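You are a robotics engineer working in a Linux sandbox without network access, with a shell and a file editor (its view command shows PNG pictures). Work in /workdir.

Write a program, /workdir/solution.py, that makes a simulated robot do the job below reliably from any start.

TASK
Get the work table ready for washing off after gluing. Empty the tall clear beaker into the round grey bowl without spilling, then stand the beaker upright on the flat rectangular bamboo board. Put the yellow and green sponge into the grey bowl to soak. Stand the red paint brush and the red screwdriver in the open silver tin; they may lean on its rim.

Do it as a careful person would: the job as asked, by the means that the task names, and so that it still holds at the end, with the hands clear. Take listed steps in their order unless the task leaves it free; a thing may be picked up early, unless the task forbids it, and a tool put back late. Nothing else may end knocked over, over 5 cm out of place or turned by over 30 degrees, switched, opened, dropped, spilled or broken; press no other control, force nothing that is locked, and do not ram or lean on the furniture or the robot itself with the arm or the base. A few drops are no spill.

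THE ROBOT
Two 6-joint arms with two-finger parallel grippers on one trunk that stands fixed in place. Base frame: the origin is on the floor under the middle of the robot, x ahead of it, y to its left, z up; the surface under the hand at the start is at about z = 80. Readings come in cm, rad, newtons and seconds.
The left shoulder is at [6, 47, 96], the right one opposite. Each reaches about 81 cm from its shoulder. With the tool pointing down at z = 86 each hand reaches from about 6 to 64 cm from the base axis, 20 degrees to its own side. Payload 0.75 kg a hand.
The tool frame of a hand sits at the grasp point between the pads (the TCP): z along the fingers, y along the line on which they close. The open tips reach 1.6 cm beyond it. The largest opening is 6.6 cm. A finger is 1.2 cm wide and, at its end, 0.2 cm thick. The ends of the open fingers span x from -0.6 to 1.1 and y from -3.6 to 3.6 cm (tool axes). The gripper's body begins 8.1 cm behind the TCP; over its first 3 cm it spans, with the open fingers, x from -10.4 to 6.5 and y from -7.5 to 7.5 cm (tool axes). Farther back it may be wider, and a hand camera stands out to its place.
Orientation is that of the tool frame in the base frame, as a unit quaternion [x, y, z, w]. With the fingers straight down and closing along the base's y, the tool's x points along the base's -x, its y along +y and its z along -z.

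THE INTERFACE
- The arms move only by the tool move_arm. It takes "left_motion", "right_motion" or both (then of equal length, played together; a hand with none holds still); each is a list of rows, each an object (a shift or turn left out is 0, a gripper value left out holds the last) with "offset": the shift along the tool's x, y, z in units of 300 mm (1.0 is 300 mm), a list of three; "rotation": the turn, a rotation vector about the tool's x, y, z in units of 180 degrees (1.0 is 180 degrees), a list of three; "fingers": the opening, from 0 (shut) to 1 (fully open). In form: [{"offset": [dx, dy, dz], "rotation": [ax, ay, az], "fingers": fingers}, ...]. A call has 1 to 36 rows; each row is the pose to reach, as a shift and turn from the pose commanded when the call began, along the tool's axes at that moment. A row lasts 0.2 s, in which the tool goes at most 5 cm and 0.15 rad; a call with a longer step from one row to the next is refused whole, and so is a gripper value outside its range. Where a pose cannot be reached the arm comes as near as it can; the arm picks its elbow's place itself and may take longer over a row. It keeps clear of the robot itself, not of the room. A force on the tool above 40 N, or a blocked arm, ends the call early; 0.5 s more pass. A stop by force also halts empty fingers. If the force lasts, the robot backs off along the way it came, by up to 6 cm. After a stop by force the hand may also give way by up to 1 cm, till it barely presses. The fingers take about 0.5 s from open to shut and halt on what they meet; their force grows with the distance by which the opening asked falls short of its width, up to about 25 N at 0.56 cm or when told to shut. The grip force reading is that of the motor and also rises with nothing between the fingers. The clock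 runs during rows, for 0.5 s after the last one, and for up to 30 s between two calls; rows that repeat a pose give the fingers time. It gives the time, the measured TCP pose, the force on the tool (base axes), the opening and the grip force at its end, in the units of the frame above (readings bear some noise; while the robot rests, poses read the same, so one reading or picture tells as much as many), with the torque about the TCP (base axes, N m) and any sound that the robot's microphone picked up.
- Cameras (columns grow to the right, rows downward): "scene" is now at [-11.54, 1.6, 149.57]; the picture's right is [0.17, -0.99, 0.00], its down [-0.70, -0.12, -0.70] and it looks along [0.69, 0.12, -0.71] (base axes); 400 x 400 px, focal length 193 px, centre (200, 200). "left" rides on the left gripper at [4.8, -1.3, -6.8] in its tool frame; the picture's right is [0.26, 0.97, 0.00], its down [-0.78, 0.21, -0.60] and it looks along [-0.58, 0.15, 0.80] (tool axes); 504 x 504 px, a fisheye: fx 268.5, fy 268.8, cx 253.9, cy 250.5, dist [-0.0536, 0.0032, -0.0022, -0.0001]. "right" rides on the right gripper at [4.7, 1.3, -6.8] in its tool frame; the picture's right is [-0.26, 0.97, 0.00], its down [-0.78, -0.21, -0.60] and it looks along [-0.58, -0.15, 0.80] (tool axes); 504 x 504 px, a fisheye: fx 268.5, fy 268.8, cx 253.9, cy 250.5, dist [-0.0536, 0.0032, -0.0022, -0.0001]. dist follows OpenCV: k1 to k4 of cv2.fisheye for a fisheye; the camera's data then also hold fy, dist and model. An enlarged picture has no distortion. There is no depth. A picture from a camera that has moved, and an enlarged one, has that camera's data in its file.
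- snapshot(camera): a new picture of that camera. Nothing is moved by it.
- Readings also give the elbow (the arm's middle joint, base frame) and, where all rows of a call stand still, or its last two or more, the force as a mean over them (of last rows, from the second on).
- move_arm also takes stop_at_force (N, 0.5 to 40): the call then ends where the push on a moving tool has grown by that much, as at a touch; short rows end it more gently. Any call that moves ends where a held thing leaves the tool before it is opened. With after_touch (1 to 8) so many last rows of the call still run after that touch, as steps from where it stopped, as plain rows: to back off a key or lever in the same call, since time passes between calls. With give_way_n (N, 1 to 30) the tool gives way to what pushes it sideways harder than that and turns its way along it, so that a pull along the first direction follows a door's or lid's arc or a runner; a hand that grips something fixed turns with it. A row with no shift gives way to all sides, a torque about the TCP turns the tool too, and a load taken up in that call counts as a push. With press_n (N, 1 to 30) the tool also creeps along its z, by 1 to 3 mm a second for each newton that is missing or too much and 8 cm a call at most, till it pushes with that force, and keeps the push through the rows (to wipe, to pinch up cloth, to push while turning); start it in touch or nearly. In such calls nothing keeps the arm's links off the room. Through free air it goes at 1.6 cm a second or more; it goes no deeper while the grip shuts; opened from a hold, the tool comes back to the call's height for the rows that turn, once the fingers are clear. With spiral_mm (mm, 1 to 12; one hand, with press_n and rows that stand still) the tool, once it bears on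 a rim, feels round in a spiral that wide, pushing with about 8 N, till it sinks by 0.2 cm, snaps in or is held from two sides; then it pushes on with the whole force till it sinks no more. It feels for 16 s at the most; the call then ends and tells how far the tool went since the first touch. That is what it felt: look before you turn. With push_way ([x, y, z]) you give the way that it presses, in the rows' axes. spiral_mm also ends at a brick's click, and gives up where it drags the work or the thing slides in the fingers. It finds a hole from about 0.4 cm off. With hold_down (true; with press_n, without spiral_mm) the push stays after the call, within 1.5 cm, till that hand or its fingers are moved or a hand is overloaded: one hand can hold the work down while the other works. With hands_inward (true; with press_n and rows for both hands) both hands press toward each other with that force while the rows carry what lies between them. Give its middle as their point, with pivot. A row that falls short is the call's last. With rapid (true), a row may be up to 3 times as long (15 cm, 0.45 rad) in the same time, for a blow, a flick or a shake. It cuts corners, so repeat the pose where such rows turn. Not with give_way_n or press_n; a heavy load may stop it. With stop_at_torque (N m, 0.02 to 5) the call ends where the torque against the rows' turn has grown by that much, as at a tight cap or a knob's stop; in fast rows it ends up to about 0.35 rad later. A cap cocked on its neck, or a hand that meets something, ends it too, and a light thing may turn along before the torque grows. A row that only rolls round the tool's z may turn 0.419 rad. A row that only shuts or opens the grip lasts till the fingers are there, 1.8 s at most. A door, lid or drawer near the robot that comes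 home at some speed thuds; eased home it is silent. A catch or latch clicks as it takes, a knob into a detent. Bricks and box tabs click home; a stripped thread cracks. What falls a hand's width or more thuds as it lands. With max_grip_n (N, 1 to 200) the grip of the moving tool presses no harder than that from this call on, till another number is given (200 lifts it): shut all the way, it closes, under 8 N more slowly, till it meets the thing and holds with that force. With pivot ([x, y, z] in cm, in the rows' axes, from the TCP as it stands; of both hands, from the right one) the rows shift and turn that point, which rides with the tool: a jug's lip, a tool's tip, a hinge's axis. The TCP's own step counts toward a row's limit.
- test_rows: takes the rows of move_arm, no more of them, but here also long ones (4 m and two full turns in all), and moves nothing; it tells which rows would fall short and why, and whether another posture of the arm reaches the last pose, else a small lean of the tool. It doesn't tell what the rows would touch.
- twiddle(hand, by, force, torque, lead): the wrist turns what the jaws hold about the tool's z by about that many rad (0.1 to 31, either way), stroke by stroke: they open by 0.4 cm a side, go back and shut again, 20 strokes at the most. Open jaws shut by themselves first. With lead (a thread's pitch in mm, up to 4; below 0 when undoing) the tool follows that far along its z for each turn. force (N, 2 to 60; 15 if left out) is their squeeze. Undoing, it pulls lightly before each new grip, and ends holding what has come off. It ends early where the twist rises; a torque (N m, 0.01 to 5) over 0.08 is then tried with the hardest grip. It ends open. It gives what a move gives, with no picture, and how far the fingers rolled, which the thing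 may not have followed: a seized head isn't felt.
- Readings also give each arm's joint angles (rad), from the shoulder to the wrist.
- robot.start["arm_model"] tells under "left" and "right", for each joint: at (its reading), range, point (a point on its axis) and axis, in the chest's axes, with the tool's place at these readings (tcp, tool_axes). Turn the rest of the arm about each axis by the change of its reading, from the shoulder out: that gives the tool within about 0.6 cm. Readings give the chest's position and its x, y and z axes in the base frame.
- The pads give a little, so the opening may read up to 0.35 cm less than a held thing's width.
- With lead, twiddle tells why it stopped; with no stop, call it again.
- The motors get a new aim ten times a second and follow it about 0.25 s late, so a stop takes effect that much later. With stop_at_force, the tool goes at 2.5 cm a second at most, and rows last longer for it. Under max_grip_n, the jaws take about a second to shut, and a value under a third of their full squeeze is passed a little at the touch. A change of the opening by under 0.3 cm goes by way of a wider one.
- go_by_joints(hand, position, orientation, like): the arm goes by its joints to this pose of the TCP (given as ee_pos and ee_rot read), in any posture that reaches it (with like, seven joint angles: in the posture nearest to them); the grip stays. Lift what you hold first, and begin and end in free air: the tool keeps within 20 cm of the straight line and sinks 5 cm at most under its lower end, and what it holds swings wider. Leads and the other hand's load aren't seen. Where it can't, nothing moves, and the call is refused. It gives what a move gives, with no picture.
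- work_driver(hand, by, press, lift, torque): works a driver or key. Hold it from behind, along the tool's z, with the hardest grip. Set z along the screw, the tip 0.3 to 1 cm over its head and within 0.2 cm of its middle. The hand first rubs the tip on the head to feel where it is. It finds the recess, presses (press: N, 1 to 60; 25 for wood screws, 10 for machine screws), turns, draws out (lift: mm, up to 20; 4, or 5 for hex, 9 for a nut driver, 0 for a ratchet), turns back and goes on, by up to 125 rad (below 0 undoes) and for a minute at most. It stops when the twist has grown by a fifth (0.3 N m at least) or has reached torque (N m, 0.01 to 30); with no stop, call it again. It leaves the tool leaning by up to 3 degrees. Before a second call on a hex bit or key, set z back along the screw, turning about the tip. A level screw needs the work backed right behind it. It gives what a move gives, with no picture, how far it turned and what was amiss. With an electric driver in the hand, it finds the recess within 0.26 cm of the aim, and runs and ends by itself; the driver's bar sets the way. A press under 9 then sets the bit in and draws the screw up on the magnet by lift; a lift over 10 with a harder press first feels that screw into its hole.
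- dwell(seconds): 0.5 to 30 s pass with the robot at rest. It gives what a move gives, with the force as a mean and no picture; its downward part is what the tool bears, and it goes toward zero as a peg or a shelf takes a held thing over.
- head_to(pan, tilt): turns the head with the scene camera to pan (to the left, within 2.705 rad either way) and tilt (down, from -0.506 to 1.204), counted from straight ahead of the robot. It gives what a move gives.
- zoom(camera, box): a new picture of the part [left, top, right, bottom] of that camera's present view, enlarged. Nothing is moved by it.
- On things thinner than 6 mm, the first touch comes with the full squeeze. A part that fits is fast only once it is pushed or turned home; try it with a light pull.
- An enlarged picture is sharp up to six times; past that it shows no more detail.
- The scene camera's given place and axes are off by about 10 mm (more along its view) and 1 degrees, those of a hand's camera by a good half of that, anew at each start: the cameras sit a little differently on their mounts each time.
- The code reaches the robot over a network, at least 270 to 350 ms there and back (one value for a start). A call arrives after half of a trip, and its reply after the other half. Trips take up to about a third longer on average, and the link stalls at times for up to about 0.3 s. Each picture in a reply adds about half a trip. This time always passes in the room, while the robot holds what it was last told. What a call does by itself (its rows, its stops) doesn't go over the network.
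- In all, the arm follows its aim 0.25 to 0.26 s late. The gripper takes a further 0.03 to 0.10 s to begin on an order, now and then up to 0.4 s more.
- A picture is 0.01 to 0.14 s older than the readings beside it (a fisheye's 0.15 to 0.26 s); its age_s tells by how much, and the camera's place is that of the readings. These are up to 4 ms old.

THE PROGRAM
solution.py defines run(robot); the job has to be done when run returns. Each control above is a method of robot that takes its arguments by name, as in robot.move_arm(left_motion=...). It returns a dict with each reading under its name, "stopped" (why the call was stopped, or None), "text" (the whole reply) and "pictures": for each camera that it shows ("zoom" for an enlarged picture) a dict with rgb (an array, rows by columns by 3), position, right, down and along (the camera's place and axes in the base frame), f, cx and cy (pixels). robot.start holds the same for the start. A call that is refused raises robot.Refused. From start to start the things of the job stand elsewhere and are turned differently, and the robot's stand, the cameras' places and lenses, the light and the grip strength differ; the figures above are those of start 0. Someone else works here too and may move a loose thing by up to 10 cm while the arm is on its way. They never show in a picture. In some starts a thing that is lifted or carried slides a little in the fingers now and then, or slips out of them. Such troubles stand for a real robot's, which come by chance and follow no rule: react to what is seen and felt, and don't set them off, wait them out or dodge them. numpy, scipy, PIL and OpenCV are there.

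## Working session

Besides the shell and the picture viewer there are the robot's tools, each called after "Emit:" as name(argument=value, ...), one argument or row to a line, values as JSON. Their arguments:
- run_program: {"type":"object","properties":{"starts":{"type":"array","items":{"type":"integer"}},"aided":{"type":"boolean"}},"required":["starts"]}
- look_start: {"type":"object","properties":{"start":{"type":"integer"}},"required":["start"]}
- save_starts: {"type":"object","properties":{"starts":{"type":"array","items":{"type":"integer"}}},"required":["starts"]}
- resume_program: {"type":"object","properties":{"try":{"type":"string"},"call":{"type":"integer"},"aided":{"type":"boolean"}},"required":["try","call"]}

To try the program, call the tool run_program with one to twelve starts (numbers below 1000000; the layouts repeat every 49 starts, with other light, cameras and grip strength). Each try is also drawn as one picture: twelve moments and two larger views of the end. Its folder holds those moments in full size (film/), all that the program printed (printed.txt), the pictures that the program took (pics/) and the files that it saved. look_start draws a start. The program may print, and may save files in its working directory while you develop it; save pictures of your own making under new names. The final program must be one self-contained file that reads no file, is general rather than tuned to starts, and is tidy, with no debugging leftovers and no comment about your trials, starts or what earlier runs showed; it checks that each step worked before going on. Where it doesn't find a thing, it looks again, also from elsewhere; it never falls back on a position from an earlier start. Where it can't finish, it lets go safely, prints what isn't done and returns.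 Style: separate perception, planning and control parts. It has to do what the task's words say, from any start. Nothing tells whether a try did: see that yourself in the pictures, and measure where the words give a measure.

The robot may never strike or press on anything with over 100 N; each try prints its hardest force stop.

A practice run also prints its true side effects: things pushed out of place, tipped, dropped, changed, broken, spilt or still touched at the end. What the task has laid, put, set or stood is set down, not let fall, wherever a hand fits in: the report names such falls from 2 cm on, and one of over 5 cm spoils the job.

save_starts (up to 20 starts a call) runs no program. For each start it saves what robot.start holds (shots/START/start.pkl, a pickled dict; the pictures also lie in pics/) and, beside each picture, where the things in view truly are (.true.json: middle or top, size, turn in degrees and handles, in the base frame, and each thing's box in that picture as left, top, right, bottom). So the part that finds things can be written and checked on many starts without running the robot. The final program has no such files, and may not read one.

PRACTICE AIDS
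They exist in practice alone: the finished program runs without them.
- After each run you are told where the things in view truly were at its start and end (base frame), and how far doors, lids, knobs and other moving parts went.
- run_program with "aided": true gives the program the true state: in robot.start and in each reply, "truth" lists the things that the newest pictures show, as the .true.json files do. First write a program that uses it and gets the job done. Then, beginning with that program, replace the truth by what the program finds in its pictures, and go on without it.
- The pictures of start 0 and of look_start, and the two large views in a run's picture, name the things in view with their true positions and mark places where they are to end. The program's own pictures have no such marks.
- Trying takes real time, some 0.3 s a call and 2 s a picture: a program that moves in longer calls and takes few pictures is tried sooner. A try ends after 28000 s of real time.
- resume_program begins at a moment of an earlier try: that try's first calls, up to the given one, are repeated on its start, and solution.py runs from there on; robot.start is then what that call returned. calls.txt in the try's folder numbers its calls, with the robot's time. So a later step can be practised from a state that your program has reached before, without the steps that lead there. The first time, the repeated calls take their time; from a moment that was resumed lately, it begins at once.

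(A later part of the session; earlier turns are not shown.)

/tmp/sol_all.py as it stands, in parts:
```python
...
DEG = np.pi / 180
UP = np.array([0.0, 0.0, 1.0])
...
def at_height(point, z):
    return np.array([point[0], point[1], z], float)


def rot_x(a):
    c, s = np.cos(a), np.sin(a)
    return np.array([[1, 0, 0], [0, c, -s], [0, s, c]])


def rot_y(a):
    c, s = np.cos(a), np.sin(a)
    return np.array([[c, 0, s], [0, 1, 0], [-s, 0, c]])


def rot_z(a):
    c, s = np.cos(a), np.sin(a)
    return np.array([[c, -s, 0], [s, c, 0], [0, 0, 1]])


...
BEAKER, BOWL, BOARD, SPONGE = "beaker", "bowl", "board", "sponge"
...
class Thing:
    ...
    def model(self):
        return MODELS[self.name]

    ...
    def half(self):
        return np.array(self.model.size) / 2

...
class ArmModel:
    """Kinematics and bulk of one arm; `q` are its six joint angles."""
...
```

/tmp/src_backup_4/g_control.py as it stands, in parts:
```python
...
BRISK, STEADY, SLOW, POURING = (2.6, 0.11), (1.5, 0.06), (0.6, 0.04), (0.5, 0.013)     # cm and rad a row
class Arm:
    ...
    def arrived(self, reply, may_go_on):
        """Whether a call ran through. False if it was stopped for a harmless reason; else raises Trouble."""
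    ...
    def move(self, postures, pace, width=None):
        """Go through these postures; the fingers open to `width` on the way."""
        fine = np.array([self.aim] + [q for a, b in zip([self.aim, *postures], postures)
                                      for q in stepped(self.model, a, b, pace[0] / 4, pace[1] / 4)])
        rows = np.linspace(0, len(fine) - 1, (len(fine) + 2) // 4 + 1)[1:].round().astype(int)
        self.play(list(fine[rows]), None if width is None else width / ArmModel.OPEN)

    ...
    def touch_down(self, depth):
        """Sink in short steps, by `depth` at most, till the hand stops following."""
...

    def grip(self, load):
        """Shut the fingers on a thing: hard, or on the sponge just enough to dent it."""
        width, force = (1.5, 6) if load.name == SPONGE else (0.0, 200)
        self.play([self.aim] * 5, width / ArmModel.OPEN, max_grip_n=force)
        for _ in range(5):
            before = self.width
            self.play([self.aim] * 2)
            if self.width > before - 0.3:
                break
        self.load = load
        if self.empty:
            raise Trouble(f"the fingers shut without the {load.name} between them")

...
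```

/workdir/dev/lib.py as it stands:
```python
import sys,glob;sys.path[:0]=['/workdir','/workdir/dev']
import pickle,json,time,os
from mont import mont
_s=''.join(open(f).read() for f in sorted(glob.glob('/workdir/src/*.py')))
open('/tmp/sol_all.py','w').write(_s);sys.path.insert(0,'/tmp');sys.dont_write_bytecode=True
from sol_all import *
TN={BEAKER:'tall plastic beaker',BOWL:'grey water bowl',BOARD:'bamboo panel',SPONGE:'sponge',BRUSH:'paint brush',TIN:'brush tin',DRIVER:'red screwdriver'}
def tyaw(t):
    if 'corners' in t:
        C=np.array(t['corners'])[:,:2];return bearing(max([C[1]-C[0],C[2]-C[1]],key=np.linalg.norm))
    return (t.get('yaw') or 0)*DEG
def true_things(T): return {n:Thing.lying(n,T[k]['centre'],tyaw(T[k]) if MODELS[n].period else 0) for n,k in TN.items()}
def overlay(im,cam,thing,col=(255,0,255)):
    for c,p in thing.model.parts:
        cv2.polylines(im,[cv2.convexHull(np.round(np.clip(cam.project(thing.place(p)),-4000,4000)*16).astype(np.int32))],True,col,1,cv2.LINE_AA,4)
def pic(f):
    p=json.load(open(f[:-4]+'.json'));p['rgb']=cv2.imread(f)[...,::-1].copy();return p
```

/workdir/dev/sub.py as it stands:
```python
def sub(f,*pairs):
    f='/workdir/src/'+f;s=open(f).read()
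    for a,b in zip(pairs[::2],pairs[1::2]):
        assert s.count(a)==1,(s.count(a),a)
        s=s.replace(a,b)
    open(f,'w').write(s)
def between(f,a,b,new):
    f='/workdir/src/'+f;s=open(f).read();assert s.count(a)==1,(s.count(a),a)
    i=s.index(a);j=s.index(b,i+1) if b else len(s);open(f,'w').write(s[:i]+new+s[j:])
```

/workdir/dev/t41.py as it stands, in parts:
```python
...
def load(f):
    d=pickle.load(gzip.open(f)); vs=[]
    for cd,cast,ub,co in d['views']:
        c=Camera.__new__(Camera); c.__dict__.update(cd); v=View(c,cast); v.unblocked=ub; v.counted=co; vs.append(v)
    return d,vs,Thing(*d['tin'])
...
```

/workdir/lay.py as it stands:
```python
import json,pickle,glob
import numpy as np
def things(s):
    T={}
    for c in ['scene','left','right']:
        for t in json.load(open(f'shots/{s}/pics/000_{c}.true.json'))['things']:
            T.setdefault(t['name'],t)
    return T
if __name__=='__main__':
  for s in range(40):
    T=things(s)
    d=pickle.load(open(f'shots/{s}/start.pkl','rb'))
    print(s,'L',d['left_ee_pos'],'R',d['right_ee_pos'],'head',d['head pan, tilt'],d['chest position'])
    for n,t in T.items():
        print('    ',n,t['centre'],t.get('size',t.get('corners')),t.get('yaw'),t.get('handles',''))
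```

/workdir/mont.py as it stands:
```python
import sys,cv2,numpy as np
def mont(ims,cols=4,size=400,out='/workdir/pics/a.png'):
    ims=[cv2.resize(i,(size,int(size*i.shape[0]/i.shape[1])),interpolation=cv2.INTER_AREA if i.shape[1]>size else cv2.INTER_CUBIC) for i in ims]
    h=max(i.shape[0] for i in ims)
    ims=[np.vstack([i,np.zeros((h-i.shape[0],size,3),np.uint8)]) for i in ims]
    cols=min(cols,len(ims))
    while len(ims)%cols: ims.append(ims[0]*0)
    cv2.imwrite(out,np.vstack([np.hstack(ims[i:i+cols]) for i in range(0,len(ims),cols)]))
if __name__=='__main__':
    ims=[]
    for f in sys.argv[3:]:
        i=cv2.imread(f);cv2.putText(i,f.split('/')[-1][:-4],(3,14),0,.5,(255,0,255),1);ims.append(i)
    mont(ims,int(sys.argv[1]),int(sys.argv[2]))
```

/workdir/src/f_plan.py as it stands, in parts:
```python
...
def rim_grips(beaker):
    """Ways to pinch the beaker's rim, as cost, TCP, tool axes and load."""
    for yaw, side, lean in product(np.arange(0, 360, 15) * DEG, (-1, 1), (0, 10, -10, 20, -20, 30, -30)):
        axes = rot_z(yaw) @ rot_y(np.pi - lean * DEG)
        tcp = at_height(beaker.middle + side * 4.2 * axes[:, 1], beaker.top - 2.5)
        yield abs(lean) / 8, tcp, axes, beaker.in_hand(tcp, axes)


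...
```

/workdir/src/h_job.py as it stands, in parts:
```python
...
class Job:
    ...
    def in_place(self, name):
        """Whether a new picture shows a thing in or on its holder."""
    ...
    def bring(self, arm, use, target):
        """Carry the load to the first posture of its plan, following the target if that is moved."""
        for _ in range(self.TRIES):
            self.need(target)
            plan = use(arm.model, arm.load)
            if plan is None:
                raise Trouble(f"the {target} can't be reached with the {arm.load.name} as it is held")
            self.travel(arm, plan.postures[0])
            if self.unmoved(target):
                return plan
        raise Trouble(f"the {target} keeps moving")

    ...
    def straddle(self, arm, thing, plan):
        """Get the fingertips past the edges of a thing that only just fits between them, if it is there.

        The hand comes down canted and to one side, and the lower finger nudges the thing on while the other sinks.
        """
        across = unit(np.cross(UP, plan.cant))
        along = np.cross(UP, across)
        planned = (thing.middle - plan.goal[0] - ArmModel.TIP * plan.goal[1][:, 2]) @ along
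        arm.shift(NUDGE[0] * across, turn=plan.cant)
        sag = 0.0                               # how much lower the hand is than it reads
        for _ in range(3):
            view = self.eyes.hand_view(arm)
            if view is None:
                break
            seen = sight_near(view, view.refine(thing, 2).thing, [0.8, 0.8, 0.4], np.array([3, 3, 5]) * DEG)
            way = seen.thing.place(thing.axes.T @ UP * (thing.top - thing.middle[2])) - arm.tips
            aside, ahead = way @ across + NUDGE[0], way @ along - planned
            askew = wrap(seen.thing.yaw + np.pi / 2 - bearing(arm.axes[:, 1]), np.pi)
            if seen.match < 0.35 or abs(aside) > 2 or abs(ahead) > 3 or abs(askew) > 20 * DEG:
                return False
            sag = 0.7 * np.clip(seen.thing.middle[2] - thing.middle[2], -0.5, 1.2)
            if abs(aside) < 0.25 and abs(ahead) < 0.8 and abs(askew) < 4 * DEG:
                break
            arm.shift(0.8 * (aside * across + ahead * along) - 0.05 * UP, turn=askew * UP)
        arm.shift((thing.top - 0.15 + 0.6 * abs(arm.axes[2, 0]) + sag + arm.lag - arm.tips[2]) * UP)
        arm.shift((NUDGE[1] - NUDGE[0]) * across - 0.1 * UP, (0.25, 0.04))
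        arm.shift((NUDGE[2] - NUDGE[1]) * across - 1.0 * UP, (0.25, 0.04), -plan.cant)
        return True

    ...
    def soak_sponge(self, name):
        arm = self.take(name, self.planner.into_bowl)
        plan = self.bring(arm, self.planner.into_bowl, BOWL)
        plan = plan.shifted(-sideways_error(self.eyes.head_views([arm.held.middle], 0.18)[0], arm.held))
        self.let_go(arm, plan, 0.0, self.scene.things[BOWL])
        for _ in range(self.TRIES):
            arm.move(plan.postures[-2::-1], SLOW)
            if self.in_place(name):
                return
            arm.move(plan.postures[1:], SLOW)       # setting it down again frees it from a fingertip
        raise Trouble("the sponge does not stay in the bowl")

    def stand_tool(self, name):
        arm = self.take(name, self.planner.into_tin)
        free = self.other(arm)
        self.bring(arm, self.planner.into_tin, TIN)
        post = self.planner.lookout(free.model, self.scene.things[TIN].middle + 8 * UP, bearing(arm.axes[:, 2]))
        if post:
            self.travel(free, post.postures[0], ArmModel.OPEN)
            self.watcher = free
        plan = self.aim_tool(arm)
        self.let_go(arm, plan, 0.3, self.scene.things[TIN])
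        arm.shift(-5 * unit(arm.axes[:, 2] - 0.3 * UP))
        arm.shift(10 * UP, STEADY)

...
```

View /workdir/pics/a.png

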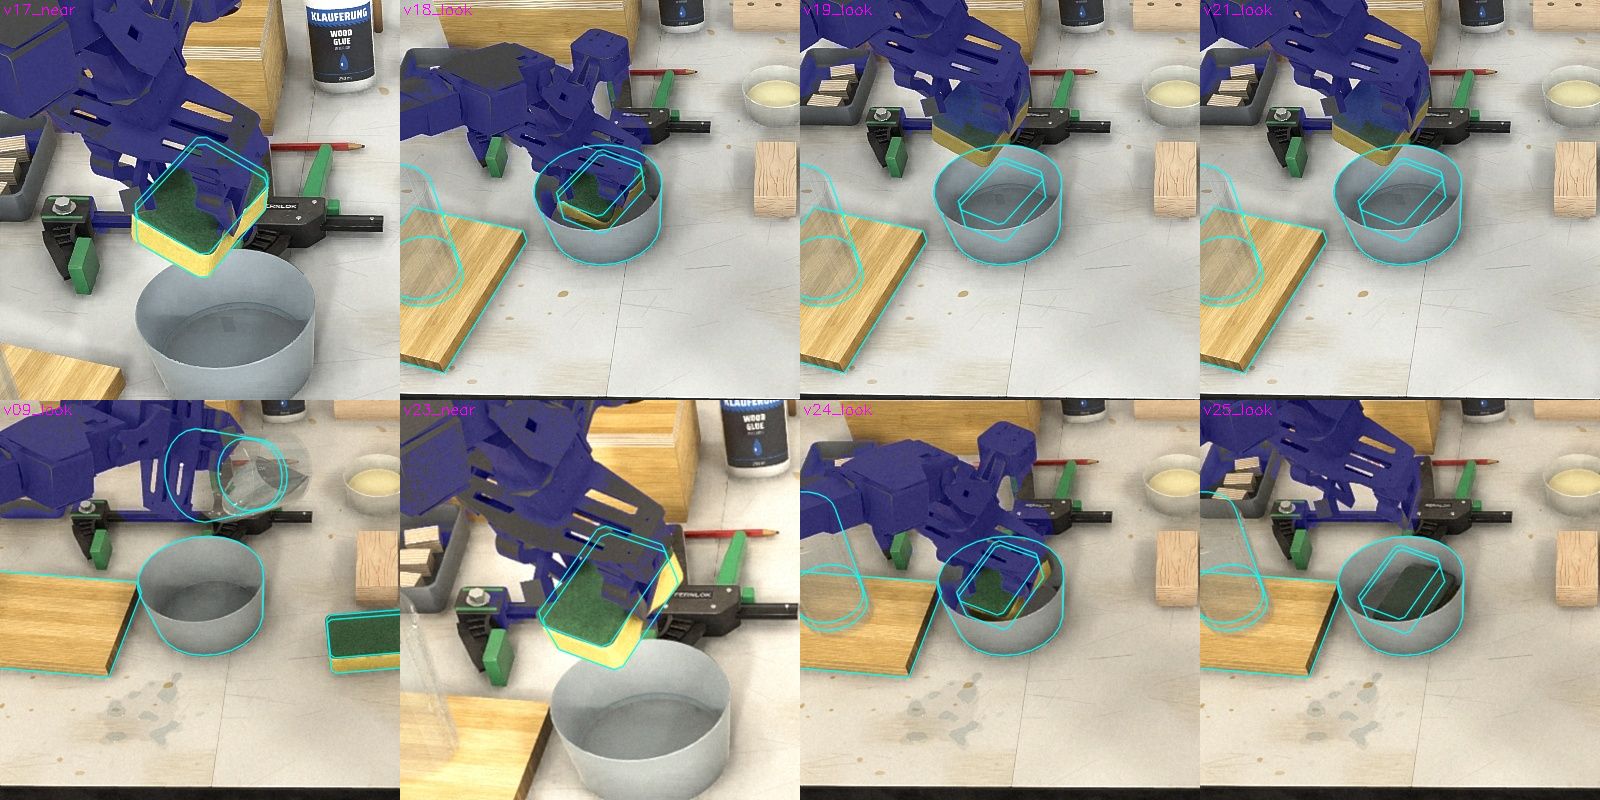

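```bash
cd /workdir; c() { sed 's/  */ /g; s/move<//' | cut -c1-140; }; for d in runs/058_start3084 runs/056_start3047 runs/054_start3013; do echo "## $d"; awk '/PICK beaker/{f=1} /empty_beaker \[/{f=0} f' $d/trace.txt | c; done; a=runs/058_start3084; b=runs/056_start3047; e=runs/054_start3013; python3 mont.py 5 320 $a/v0[5-9]_*.jpg $b/v0[7-9]_*.jpg $b/v13_*.jpg $b/v20_*.jpg $e/v0[7-9]_*.jpg $e/v10_*.jpg $e/v13_*.jpg
```

```text
## runs/058_start3084
PICK beaker left cost 0.6 lean [-0. -0.]
 m l 13.6 travel<pick_up [ 45.8 17.7 100.5] err [-0.11 -0.07 0.07] F [-18. 14. -7.] w 4.0 0.0 sp 55.1 
look look<unmoved<pick_up v05 
 m l 15.9 pick_up<take [47.6 16.4 95.3] err [-0.05 -0.23 0.17] F [-13. 9. -1.] w 4.0 0.0 sp 55.2 
look look<unmoved<pick_up v06 
 m l 19.4 shift<pick_up [47.6 16.4 89.5] err [-0.02 -0.25 0.01] F [ 4. -3. 6.] w 4.0 0.0 sp 53.5 
look look<stayed<pick_up v07 
 m l 22.1 grip<pick_up<take [47.6 16.4 89.5] err [-0.07 -0.21 -0.1 ] F [-4. 3. 6.] w 0.26 33.2 sp 53.4 
 m l 23.3 grip<pick_up<take [47.6 16.4 89.5] err [-0.07 -0.21 -0.1 ] F [-4. 2. 6.] w 0.26 32.6 sp 53.5 
 m l 26.4 shift<pick_up [47.5 16.5 95.3] err [-0.12 -0.19 0.12] F [ -1. 1. -12.] w 0.23 33.4 sp 55.1 
 m l 28.0 pick_up<take [ 45.8 17.7 100.5] err [-0.13 -0.19 0.26] F [ 4. -3. -8.] w 0.23 33.1 sp 55.1 
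 m l 32.9 travel<bring [ 62.8 18.7 102.2] err [-0.11 0.16 -0.25] F [ 4. -2. 6.] w 0.23 33.3 sp 54.9 
look look<unmoved<bring v08 
## runs/056_start3047
PICK beaker left cost 0.1 lean [-0. 0.]
 m l 13.2 travel<pick_up [ 40.4 11.8 100.5] err [ 0.22 -0.01 0.05] F [-14. 15. -5.] w 4.0 0.1 sp 55.1 
look look<unmoved<pick_up v05 
 m l 15.5 pick_up<take [41.9 10.3 95.3] err [-0.11 -0.03 -0.12] F [ 5. -2. 7.] w 4.0 0.1 sp 54.8 
look look<unmoved<pick_up v06 
 m l 18.9 shift<pick_up [41.9 10.3 89.5] err [-0.08 -0.08 -0.13] F [ 4. -3. 7.] w 4.0 0.0 sp 53.1 
look look<stayed<pick_up v07 
 m l 21.7 grip<pick_up<take [41.9 10.3 89.5] err [-0.14 -0.1 -0.22] F [1. 0. 7.] w 0.3 33.2 sp 53.0 
 m l 22.9 grip<pick_up<take [41.9 10.3 89.5] err [-0.14 -0.09 -0.22] F [ 1. -1. 7.] w 0.3 32.6 sp 53.1 
 m l 26.0 shift<pick_up [41.9 10.3 95.3] err [-0.04 -0.18 0.17] F [ 1. 0. -11.] w 0.3 32.9 sp 54.9 
 m l 27.7 pick_up<take [ 40.4 11.8 100.5] err [-0.03 -0.13 0.43] F [ 6. -6. -6.] w 0.3 33.0 sp 55.0 
 m l 33.1 travel<bring [ 61.6 16.5 102.2] err [0.1 0.03 0.17] F [-11. 5. -2.] w 0.3 32.9 sp 55.1 
look look<unmoved<bring v08 
## runs/054_start3013
PICK beaker left cost 0.0 lean [0. 0.]
 m l 13.0 travel<pick_up [ 38.4 16. 100.5] err [ 0.13 -0.15 0.12] F [-4. 6. 0.] w 4.0 0.1 sp 51.2 
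look look<unmoved<pick_up v05 
 m l 15.2 pick_up<take [38.4 16. 95.3] err [-0.02 -0.02 -0.05] F [ 2. -1. 6.] w 4.0 0.0 sp 48.9 
look look<unmoved<pick_up v06 
 m l 18.5 shift<pick_up [38.4 16. 89.5] err [-0.1 0.01 -0.03] F [ 2. -2. 6.] w 4.0 0.1 sp 46.8 
look look<stayed<pick_up v07 
 m l 21.1 grip<pick_up<take [38.4 16. 89.5] err [-0.13 0.05 -0.25] F [ 8. -8. 11.] w 0.38 27.0 sp 46.7 
 m l 22.3 grip<pick_up<take [38.4 16. 89.5] err [-0.13 0.05 -0.25] F [ 6. -7. 10.] w 0.38 27.0 sp 46.7 
 m l 25.3 shift<pick_up [38.4 16. 95.3] err [ 0.05 -0.18 0.06] F [ -0. -0. -11.] w 0.38 27.0 sp 49.0 
 m l 26.9 pick_up<take [ 38.4 16. 100.5] err [ 0.03 -0.15 -0.02] F [ 2. -1. -10.] w 0.38 26.7 sp 51.2 
 m l 32.4 travel<bring [ 63.9 21. 102.2] err [ 0.02 0.18 -0.04] F [-13. 6. -2.] w 0.38 27.0 sp 55.0 
look look<unmoved<bring v08 
```

View /workdir/pics/a.png

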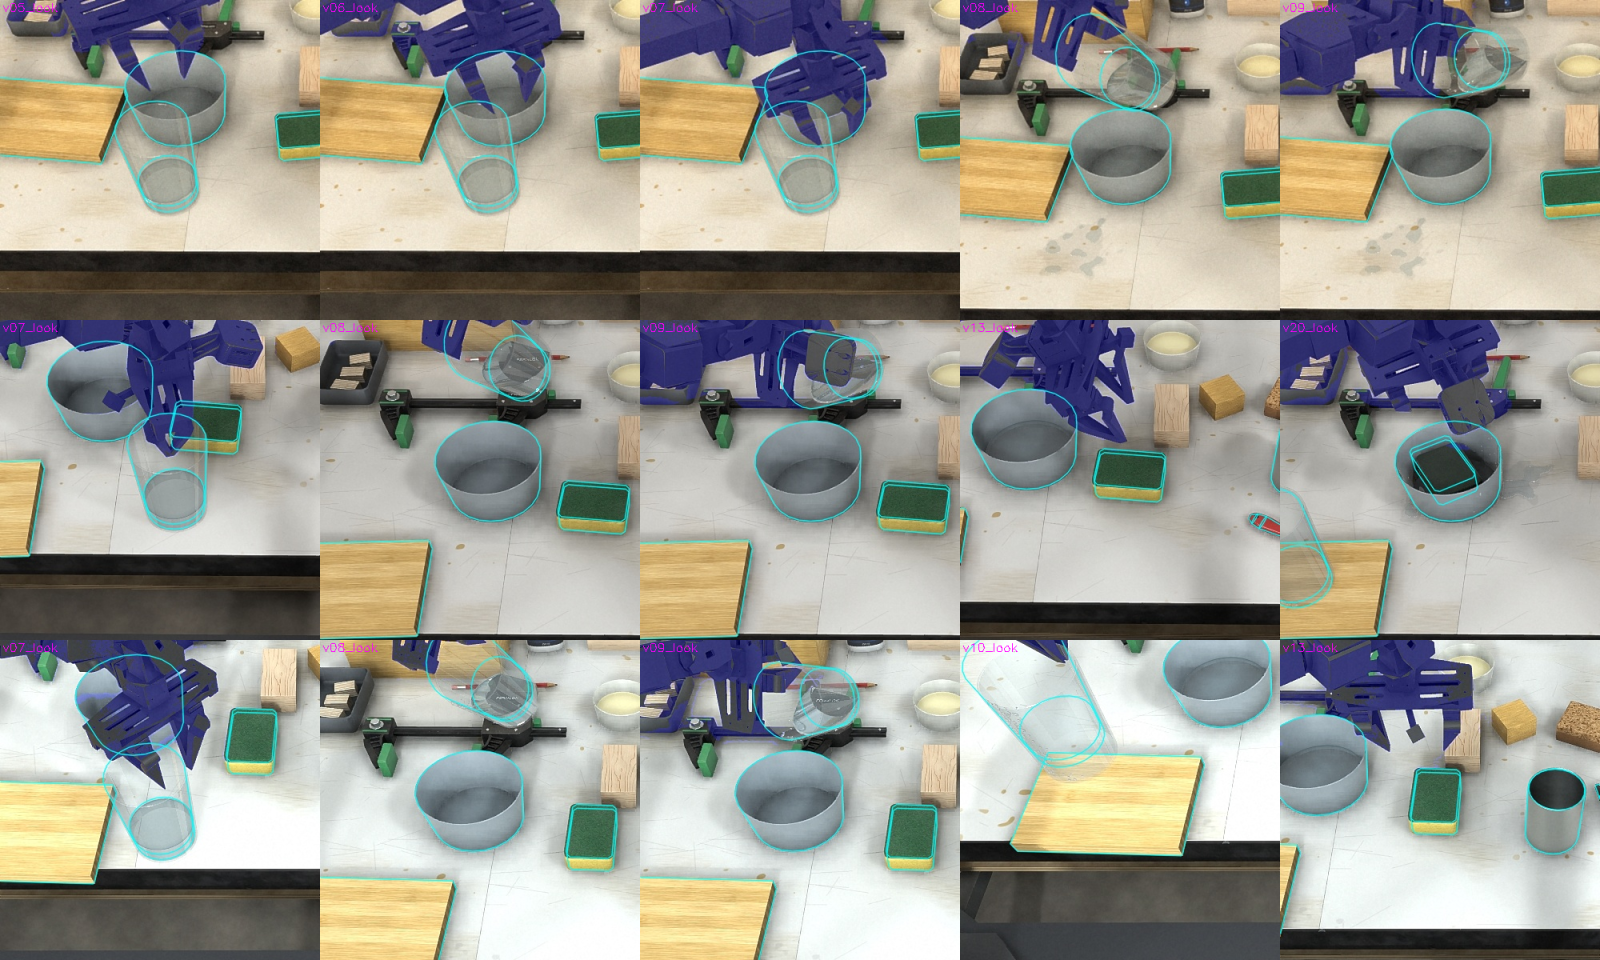

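```bash
cd /workdir/dev; cp -r ../src /tmp/src_backup_5; python3 - <<'EOF'
from sub import *
sub('f_plan.py','''    """Ways to pinch the beaker's rim, as cost, TCP, tool axes and load."""
''','''    """Ways to pinch the beaker's rim with the fingers along its wall, as cost, TCP, tool axes and load."""
    taper = np.arctan2(beaker.half[0] - beaker.model.foot_radius, beaker.model.size[2])
''','''axes = rot_z(yaw) @ rot_y(np.pi - lean * DEG)
        tcp = at_height(beaker.middle''','''axes = rot_z(yaw) @ rot_y(np.pi - lean * DEG) @ rot_x(side * taper)
        tcp = at_height(beaker.middle''')
sub('g_control.py','''        width, force = (1.5, 6) if load.name == SPONGE else (0.0, 200)
''','''        width, force = (1.5, 6) if load.name == SPONGE else (0.0, 200)
        if load.name == BEAKER:
            self.close_in(0.4)
''','''    def grip(self, load):
''','''    def close_in(self, width):
        """Narrow the fingers in short steps, so as not to jolt what they meet."""
        widths = np.linspace(self.width, width, max(int((self.width - width) / 0.35), 1) + 1)[1:]
        rows = [{"fingers": float(share)} for share in widths / ArmModel.OPEN]
        self.arrived(self.robot.move_arm(**{f"{self.side}_motion": rows}), True)

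    def grip(self, load):
''')
sub('h_job.py','''* across - 1.0 * UP, (0.25, 0.04), -plan.cant)''','''* across - 1.5 * UP, (0.25, 0.04), -plan.cant)''')
between('h_job.py','''        for _ in range(self.TRIES):
            arm.move(plan.postures[-2::-1], SLOW)''','    def stand_tool(','''        arm.move(plan.postures[-2::-1], SLOW)
        for depth in (1.2, 2.1, 2.7, 3.3):          # if it clings to the fingers, the bowl's floor frees it
            if self.in_place(name):
                return
            arm.move(plan.postures[1:], SLOW)
            arm.touch_down(depth)
            arm.move(plan.postures[::-1], SLOW)

''')
EOF
cd ..; time python3 dev/t5.py | cut -c1-175 | awk 'NR<=3 || /FAIL|None/ || NR>46'; c() { sed 's/  */ /g; s/move<//' | cut -c1-150; }; awk '/PICK screw/{f=1} f' runs/058_start3075/trace.txt | grep -v "touch_down\|^look" | sed -n 9,30p | c; grep -B3 -A8 TROUBLE runs/058_start3031/trace.txt | c
```

```text
 m r 270.4 shift<pick_up [44.8 -7.1 85.8] err [-0.12 0.28 0.14] F [ -1. -1. -10.] w 2.11 33.6 sp 54.4 
 m r 272.4 pick_up<take [44. -7.9 92.8] err [-0.11 0.25 0.25] F [ 1. 0. -9.] w 2.11 33.2 sp 55.0 
 m r 279.4 travel<bring [ 53.8 -10.3 103.9] err [ 0.04 -0.1 -0.4 ] F [4. 3. 7.] w 2.08 33.3 sp 41.3 
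 m l 285.0 travel<stand_tool [ 53.4 16.2 115.4] err [0.13 0.08 0.13] F [-26. 10. -14.] w 6.6 0.1 sp 59.1 
held ['v40', 'v41'] screwdriver match 0.86 seen 0.50 [ 52.5 -11.4 95.9] tilt 8 ('tip shift', array([-0.65, -0.88, -2.65])) 
 m r 288.8 travel<bring [ 55.7 -9.6 106.3] err [ 0.1 0.04 -0.6 ] F [-7. -3. -7.] w 2.08 33.1 sp 44.3 
held ['v43', 'v44'] screwdriver match 0.72 seen 0.70 [54.6 -9.2 99.3] tilt 10 ('tip shift', array([-0.22, 1.02, -1.53])) 
 m r 293.3 travel<bring [ 54.7 -10.3 105.3] err [ 0.04 -0.25 -0.03] F [15. 12. -4.] w 2.08 33.1 sp 43.1 
held ['v46', 'v47'] screwdriver match 0.83 seen 0.54 [ 53.2 -11.8 98.4] tilt 14 ('tip shift', array([-0.49, -0.91, -1.92])) 
 m r 298.1 travel<bring [ 55.6 -10.1 105.7] err [ 0.15 -0.12 -0.14] F [-14. -9. 0.] w 2.08 32.4 sp 43.8 
 m r 300.5 shift<let_go [ 55.6 -10.1 103.2] err [ 0.15 -0.33 -0.38] F [4. 1. 7.] w 2.08 32.6 sp 43.0 
 m r 302.0 shift<let_go [ 55.3 -9.7 101.9] err [-0.09 0. -0.33] F [5. 2. 6.] w 2.08 32.8 sp 42.8 
 m r 303.5 shift<let_go [ 55.3 -9.9 100.6] err [-0.15 0.13 -0.31] F [3. 3. 6.] w 2.08 33.2 sp 42.5 
 m r 304.9 shift<let_go [55.3 -9.9 99.4] err [-0.1 -0. -0.41] F [2. 1. 6.] w 2.08 33.3 sp 42.2 
 m r 306.3 shift<let_go [54.9 -9.7 98.1] err [-0.1 -0.04 -0.35] F [4. 2. 6.] w 2.08 33.2 sp 41.9 
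 m r 307.7 shift<let_go [54.8 -9.7 96.8] err [-0. 0.07 0.55] F [1. 1. 9.] w 2.08 32.8 sp 41.8 
 m r 309.1 shift<let_go [54.2 -9.9 95.5] err [0.27 0.08 1.81] F [ 7. 3. 13.] w 2.08 32.9 sp 41.3 
 m r 313.8 let_go<stand_tool [ 55.6 -10.1 105.7] err [ 0.08 -0.14 0.21] F [ -1. -1. -11.] w 2.08 32.8 sp 43.8 
TROUBLE the screwdriver met something
 m l 316.3 open<recover [ 53.4 16.2 115.4] err [0.38 0.06 0.03] F [-5. 2. -1.] w 6.6 0.0 sp 59.2 
 m l 317.7 open<recover [ 53.4 16.2 115.4] err [0.39 0.05 0.02] F [-5. 2. -2.] w 6.6 0.0 sp 59.2 
 m l 318.7 shift<recover [ 53.4 16.2 115.4] err [0.39 0.05 0.01] F [-6. 3. -2.] w 6.6 0.0 sp 59.2 
 m r 172.1 grip<pick_up<take [33.7 -9.7 81.6] err [-0.08 0.02 0.03] F [-4. -5. 0.] w 2.05 31.7 sp 46.7 
 m r 173.3 grip<pick_up<take [33.7 -9.7 81.6] err [-0.06 0.04 0.05] F [-3. -4. -1.] w 2.05 31.8 sp 46.8 
 m r 175.9 shift<pick_up [33.7 -9.7 85.1] err [0.09 0.18 0.46] F [3. 4. 0.] w 0.0 23.8 sp 47.4 STOP stopped in row 7 (right hand): the held thing left
TROUBLE the paint brush is no longer between the fingers
 m r 180.3 open<recover [33.8 -9.5 85.6] err [-0.01 -0.03 0.01] F [-3. -5. -4.] w 0.81 0.1 sp 47.4 
 m r 182.8 open<recover [33.8 -9.5 85.6] err [-0.03 -0.06 0.03] F [-4. -3. -1.] w 4.39 0.1 sp 47.4 
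 m r 185.4 shift<recover [33.8 -9.5 96.6] err [0.1 0.16 0.45] F [-1. -2. -8.] w 4.39 0.1 sp 51.0 
 m r 190.8 travel<step_aside [ 24. -40. 114.] err [ 0.06 -0.11 0.01] F [9. 5. 9.] w 6.6 0.0 sp 42.7 
look look<survey<recover v24 [('paint brush', [35.7, -5.0, 80.6], 58)]
PICK paint brush right cost 1.5 lean [-0. -0.]
 m r 198.9 travel<pick_up [33.1 -9.3 92.7] err [0.04 0.27 0.17] F [-6. -8. 0.] w 4.39 0.1 sp 49.4 
look look<unmoved<pick_up v28 Traceback (most recent call last):
  File "/workdir/dev/t5.py", line 37, in <module>
    print(s,' | '.join(sim(scene_of(T))),flush=True)
                       ~~~^^^^^^^^^^^^^
  File "/workdir/dev/t5.py", line 30, in sim
    b=S.things[n];tip=b.place([8.25,0,0]);R=tipped(bearing(tip-p.arm.shoulder),8*DEG);S.things[n]=Thing(n,tip+R@(b.middle-tip),R@b.axes)
                                            ^^^^^^
NameError: name 'tipped' is not defined. Did you mean: 'stepped'?

real	0m0.856s
user	0m0.929s
sys	0m0.059s
```

```bash
cd /workdir && wc -l src/*.py && cat build.sh && cat dev/t5.py
```

```text
   71 src/a_geometry.py
  194 src/b_models.py
  160 src/c_camera.py
  199 src/d_find.py
  119 src/e_scene.py
  157 src/e_z_eyes.py
  379 src/f_plan.py
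  176 src/g_control.py
  387 src/h_job.py
 1842 total
#!/bin/sh
cd /workdir; cat src/*.py > solution.py; [ "$1" = final ] || cat dev/trace.py $1 >> solution.py; python3 -m py_compile solution.py && wc -l solution.py
from lib import *
from lay import things
np.set_printoptions(precision=1,suppress=True,linewidth=150)
arms=[ArmModel('left'),ArmModel('right')]
def scene_of(T):
    S=Scene(dict(T));bx=T[BOWL].middle[0];X=S.CELLS[...,0]
    S.clutter=(X>bx+2)|(X<bx-24);S.bare=~S.clutter
    for t in T.values(): S.bare&=t.distance(S.CELLS)>1
    return S
def sp(p): return max(p.arm.span(*p.arm.pose(q)) for q in p.postures)
def lean(p): 
    R=p.arm.pose(p.postures[-1])[1];return '%s(%d,%d)%.1f s%.1f'%(p.arm.side[0],round(np.arcsin(R[2,0])/DEG),round(np.arcsin(R[2,1])/DEG),p.cost,sp(p))
def sim(S):
    P=Planner(S,arms);out=[]
    for n,use in((BEAKER,P.pour_and_stand),(SPONGE,P.into_bowl),(BRUSH,P.into_tin),(DRIVER,P.into_tin)):
        t0=time.time();p=P.fetch(S.things[n],use)
        while p and (p.hauls or not use(p.arm,p.load)):
            if p.hauls:
                d=at_height(p.goal[0]-p.arm.pose(p.postures[-2])[0],0);S.things[n]=S.things[n].nudged(d);out.append('HAUL '+lean(p)+str(d[:2]))
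            else:
                r=P.onto_table(p.arm,p.load,use);S.things[n]=p.load.in_room(*p.arm.pose(r.postures[-1]));out.append('RELOC '+lean(p)+str(S.things[n].middle[:2]))
            p=P.fetch(S.things[n],use)
        if not p: out.append(n+' FAIL');continue
        old=S.things.pop(n);S.bare|=(old.distance(S.CELLS)<=4)&~S.clutter
        u=use(p.arm,p.load);P.route(p.arm,p.postures[0],u.postures[0],2,p.load)
        if n==BEAKER: u=P.onto_board(p.arm,p.load)
        S.things[n]=p.load.in_room(*p.arm.pose(u.postures[-1]))
        if n==BRUSH:
            S.stowed.add(n)
            b=S.things[n];tip=b.place([8.25,0,0]);R=tipped(bearing(tip-p.arm.shoulder),8*DEG);S.things[n]=Thing(n,tip+R@(b.middle-tip),R@b.axes)
        out.append('' if p.cost<2 else lean(p)+'>%.1f s%.1f'%(u.cost,sp(u))+(' %ds'%(time.time()-t0) if time.time()-t0>2 else ''))
    return out
if __name__=='__main__':
  for s in list(map(int,sys.argv[1:])) or range(49):
    try: T=true_things(things(s))
    except KeyError as e: print(s,'no truth',e);continue
    print(s,' | '.join(sim(scene_of(T))),flush=True)
```

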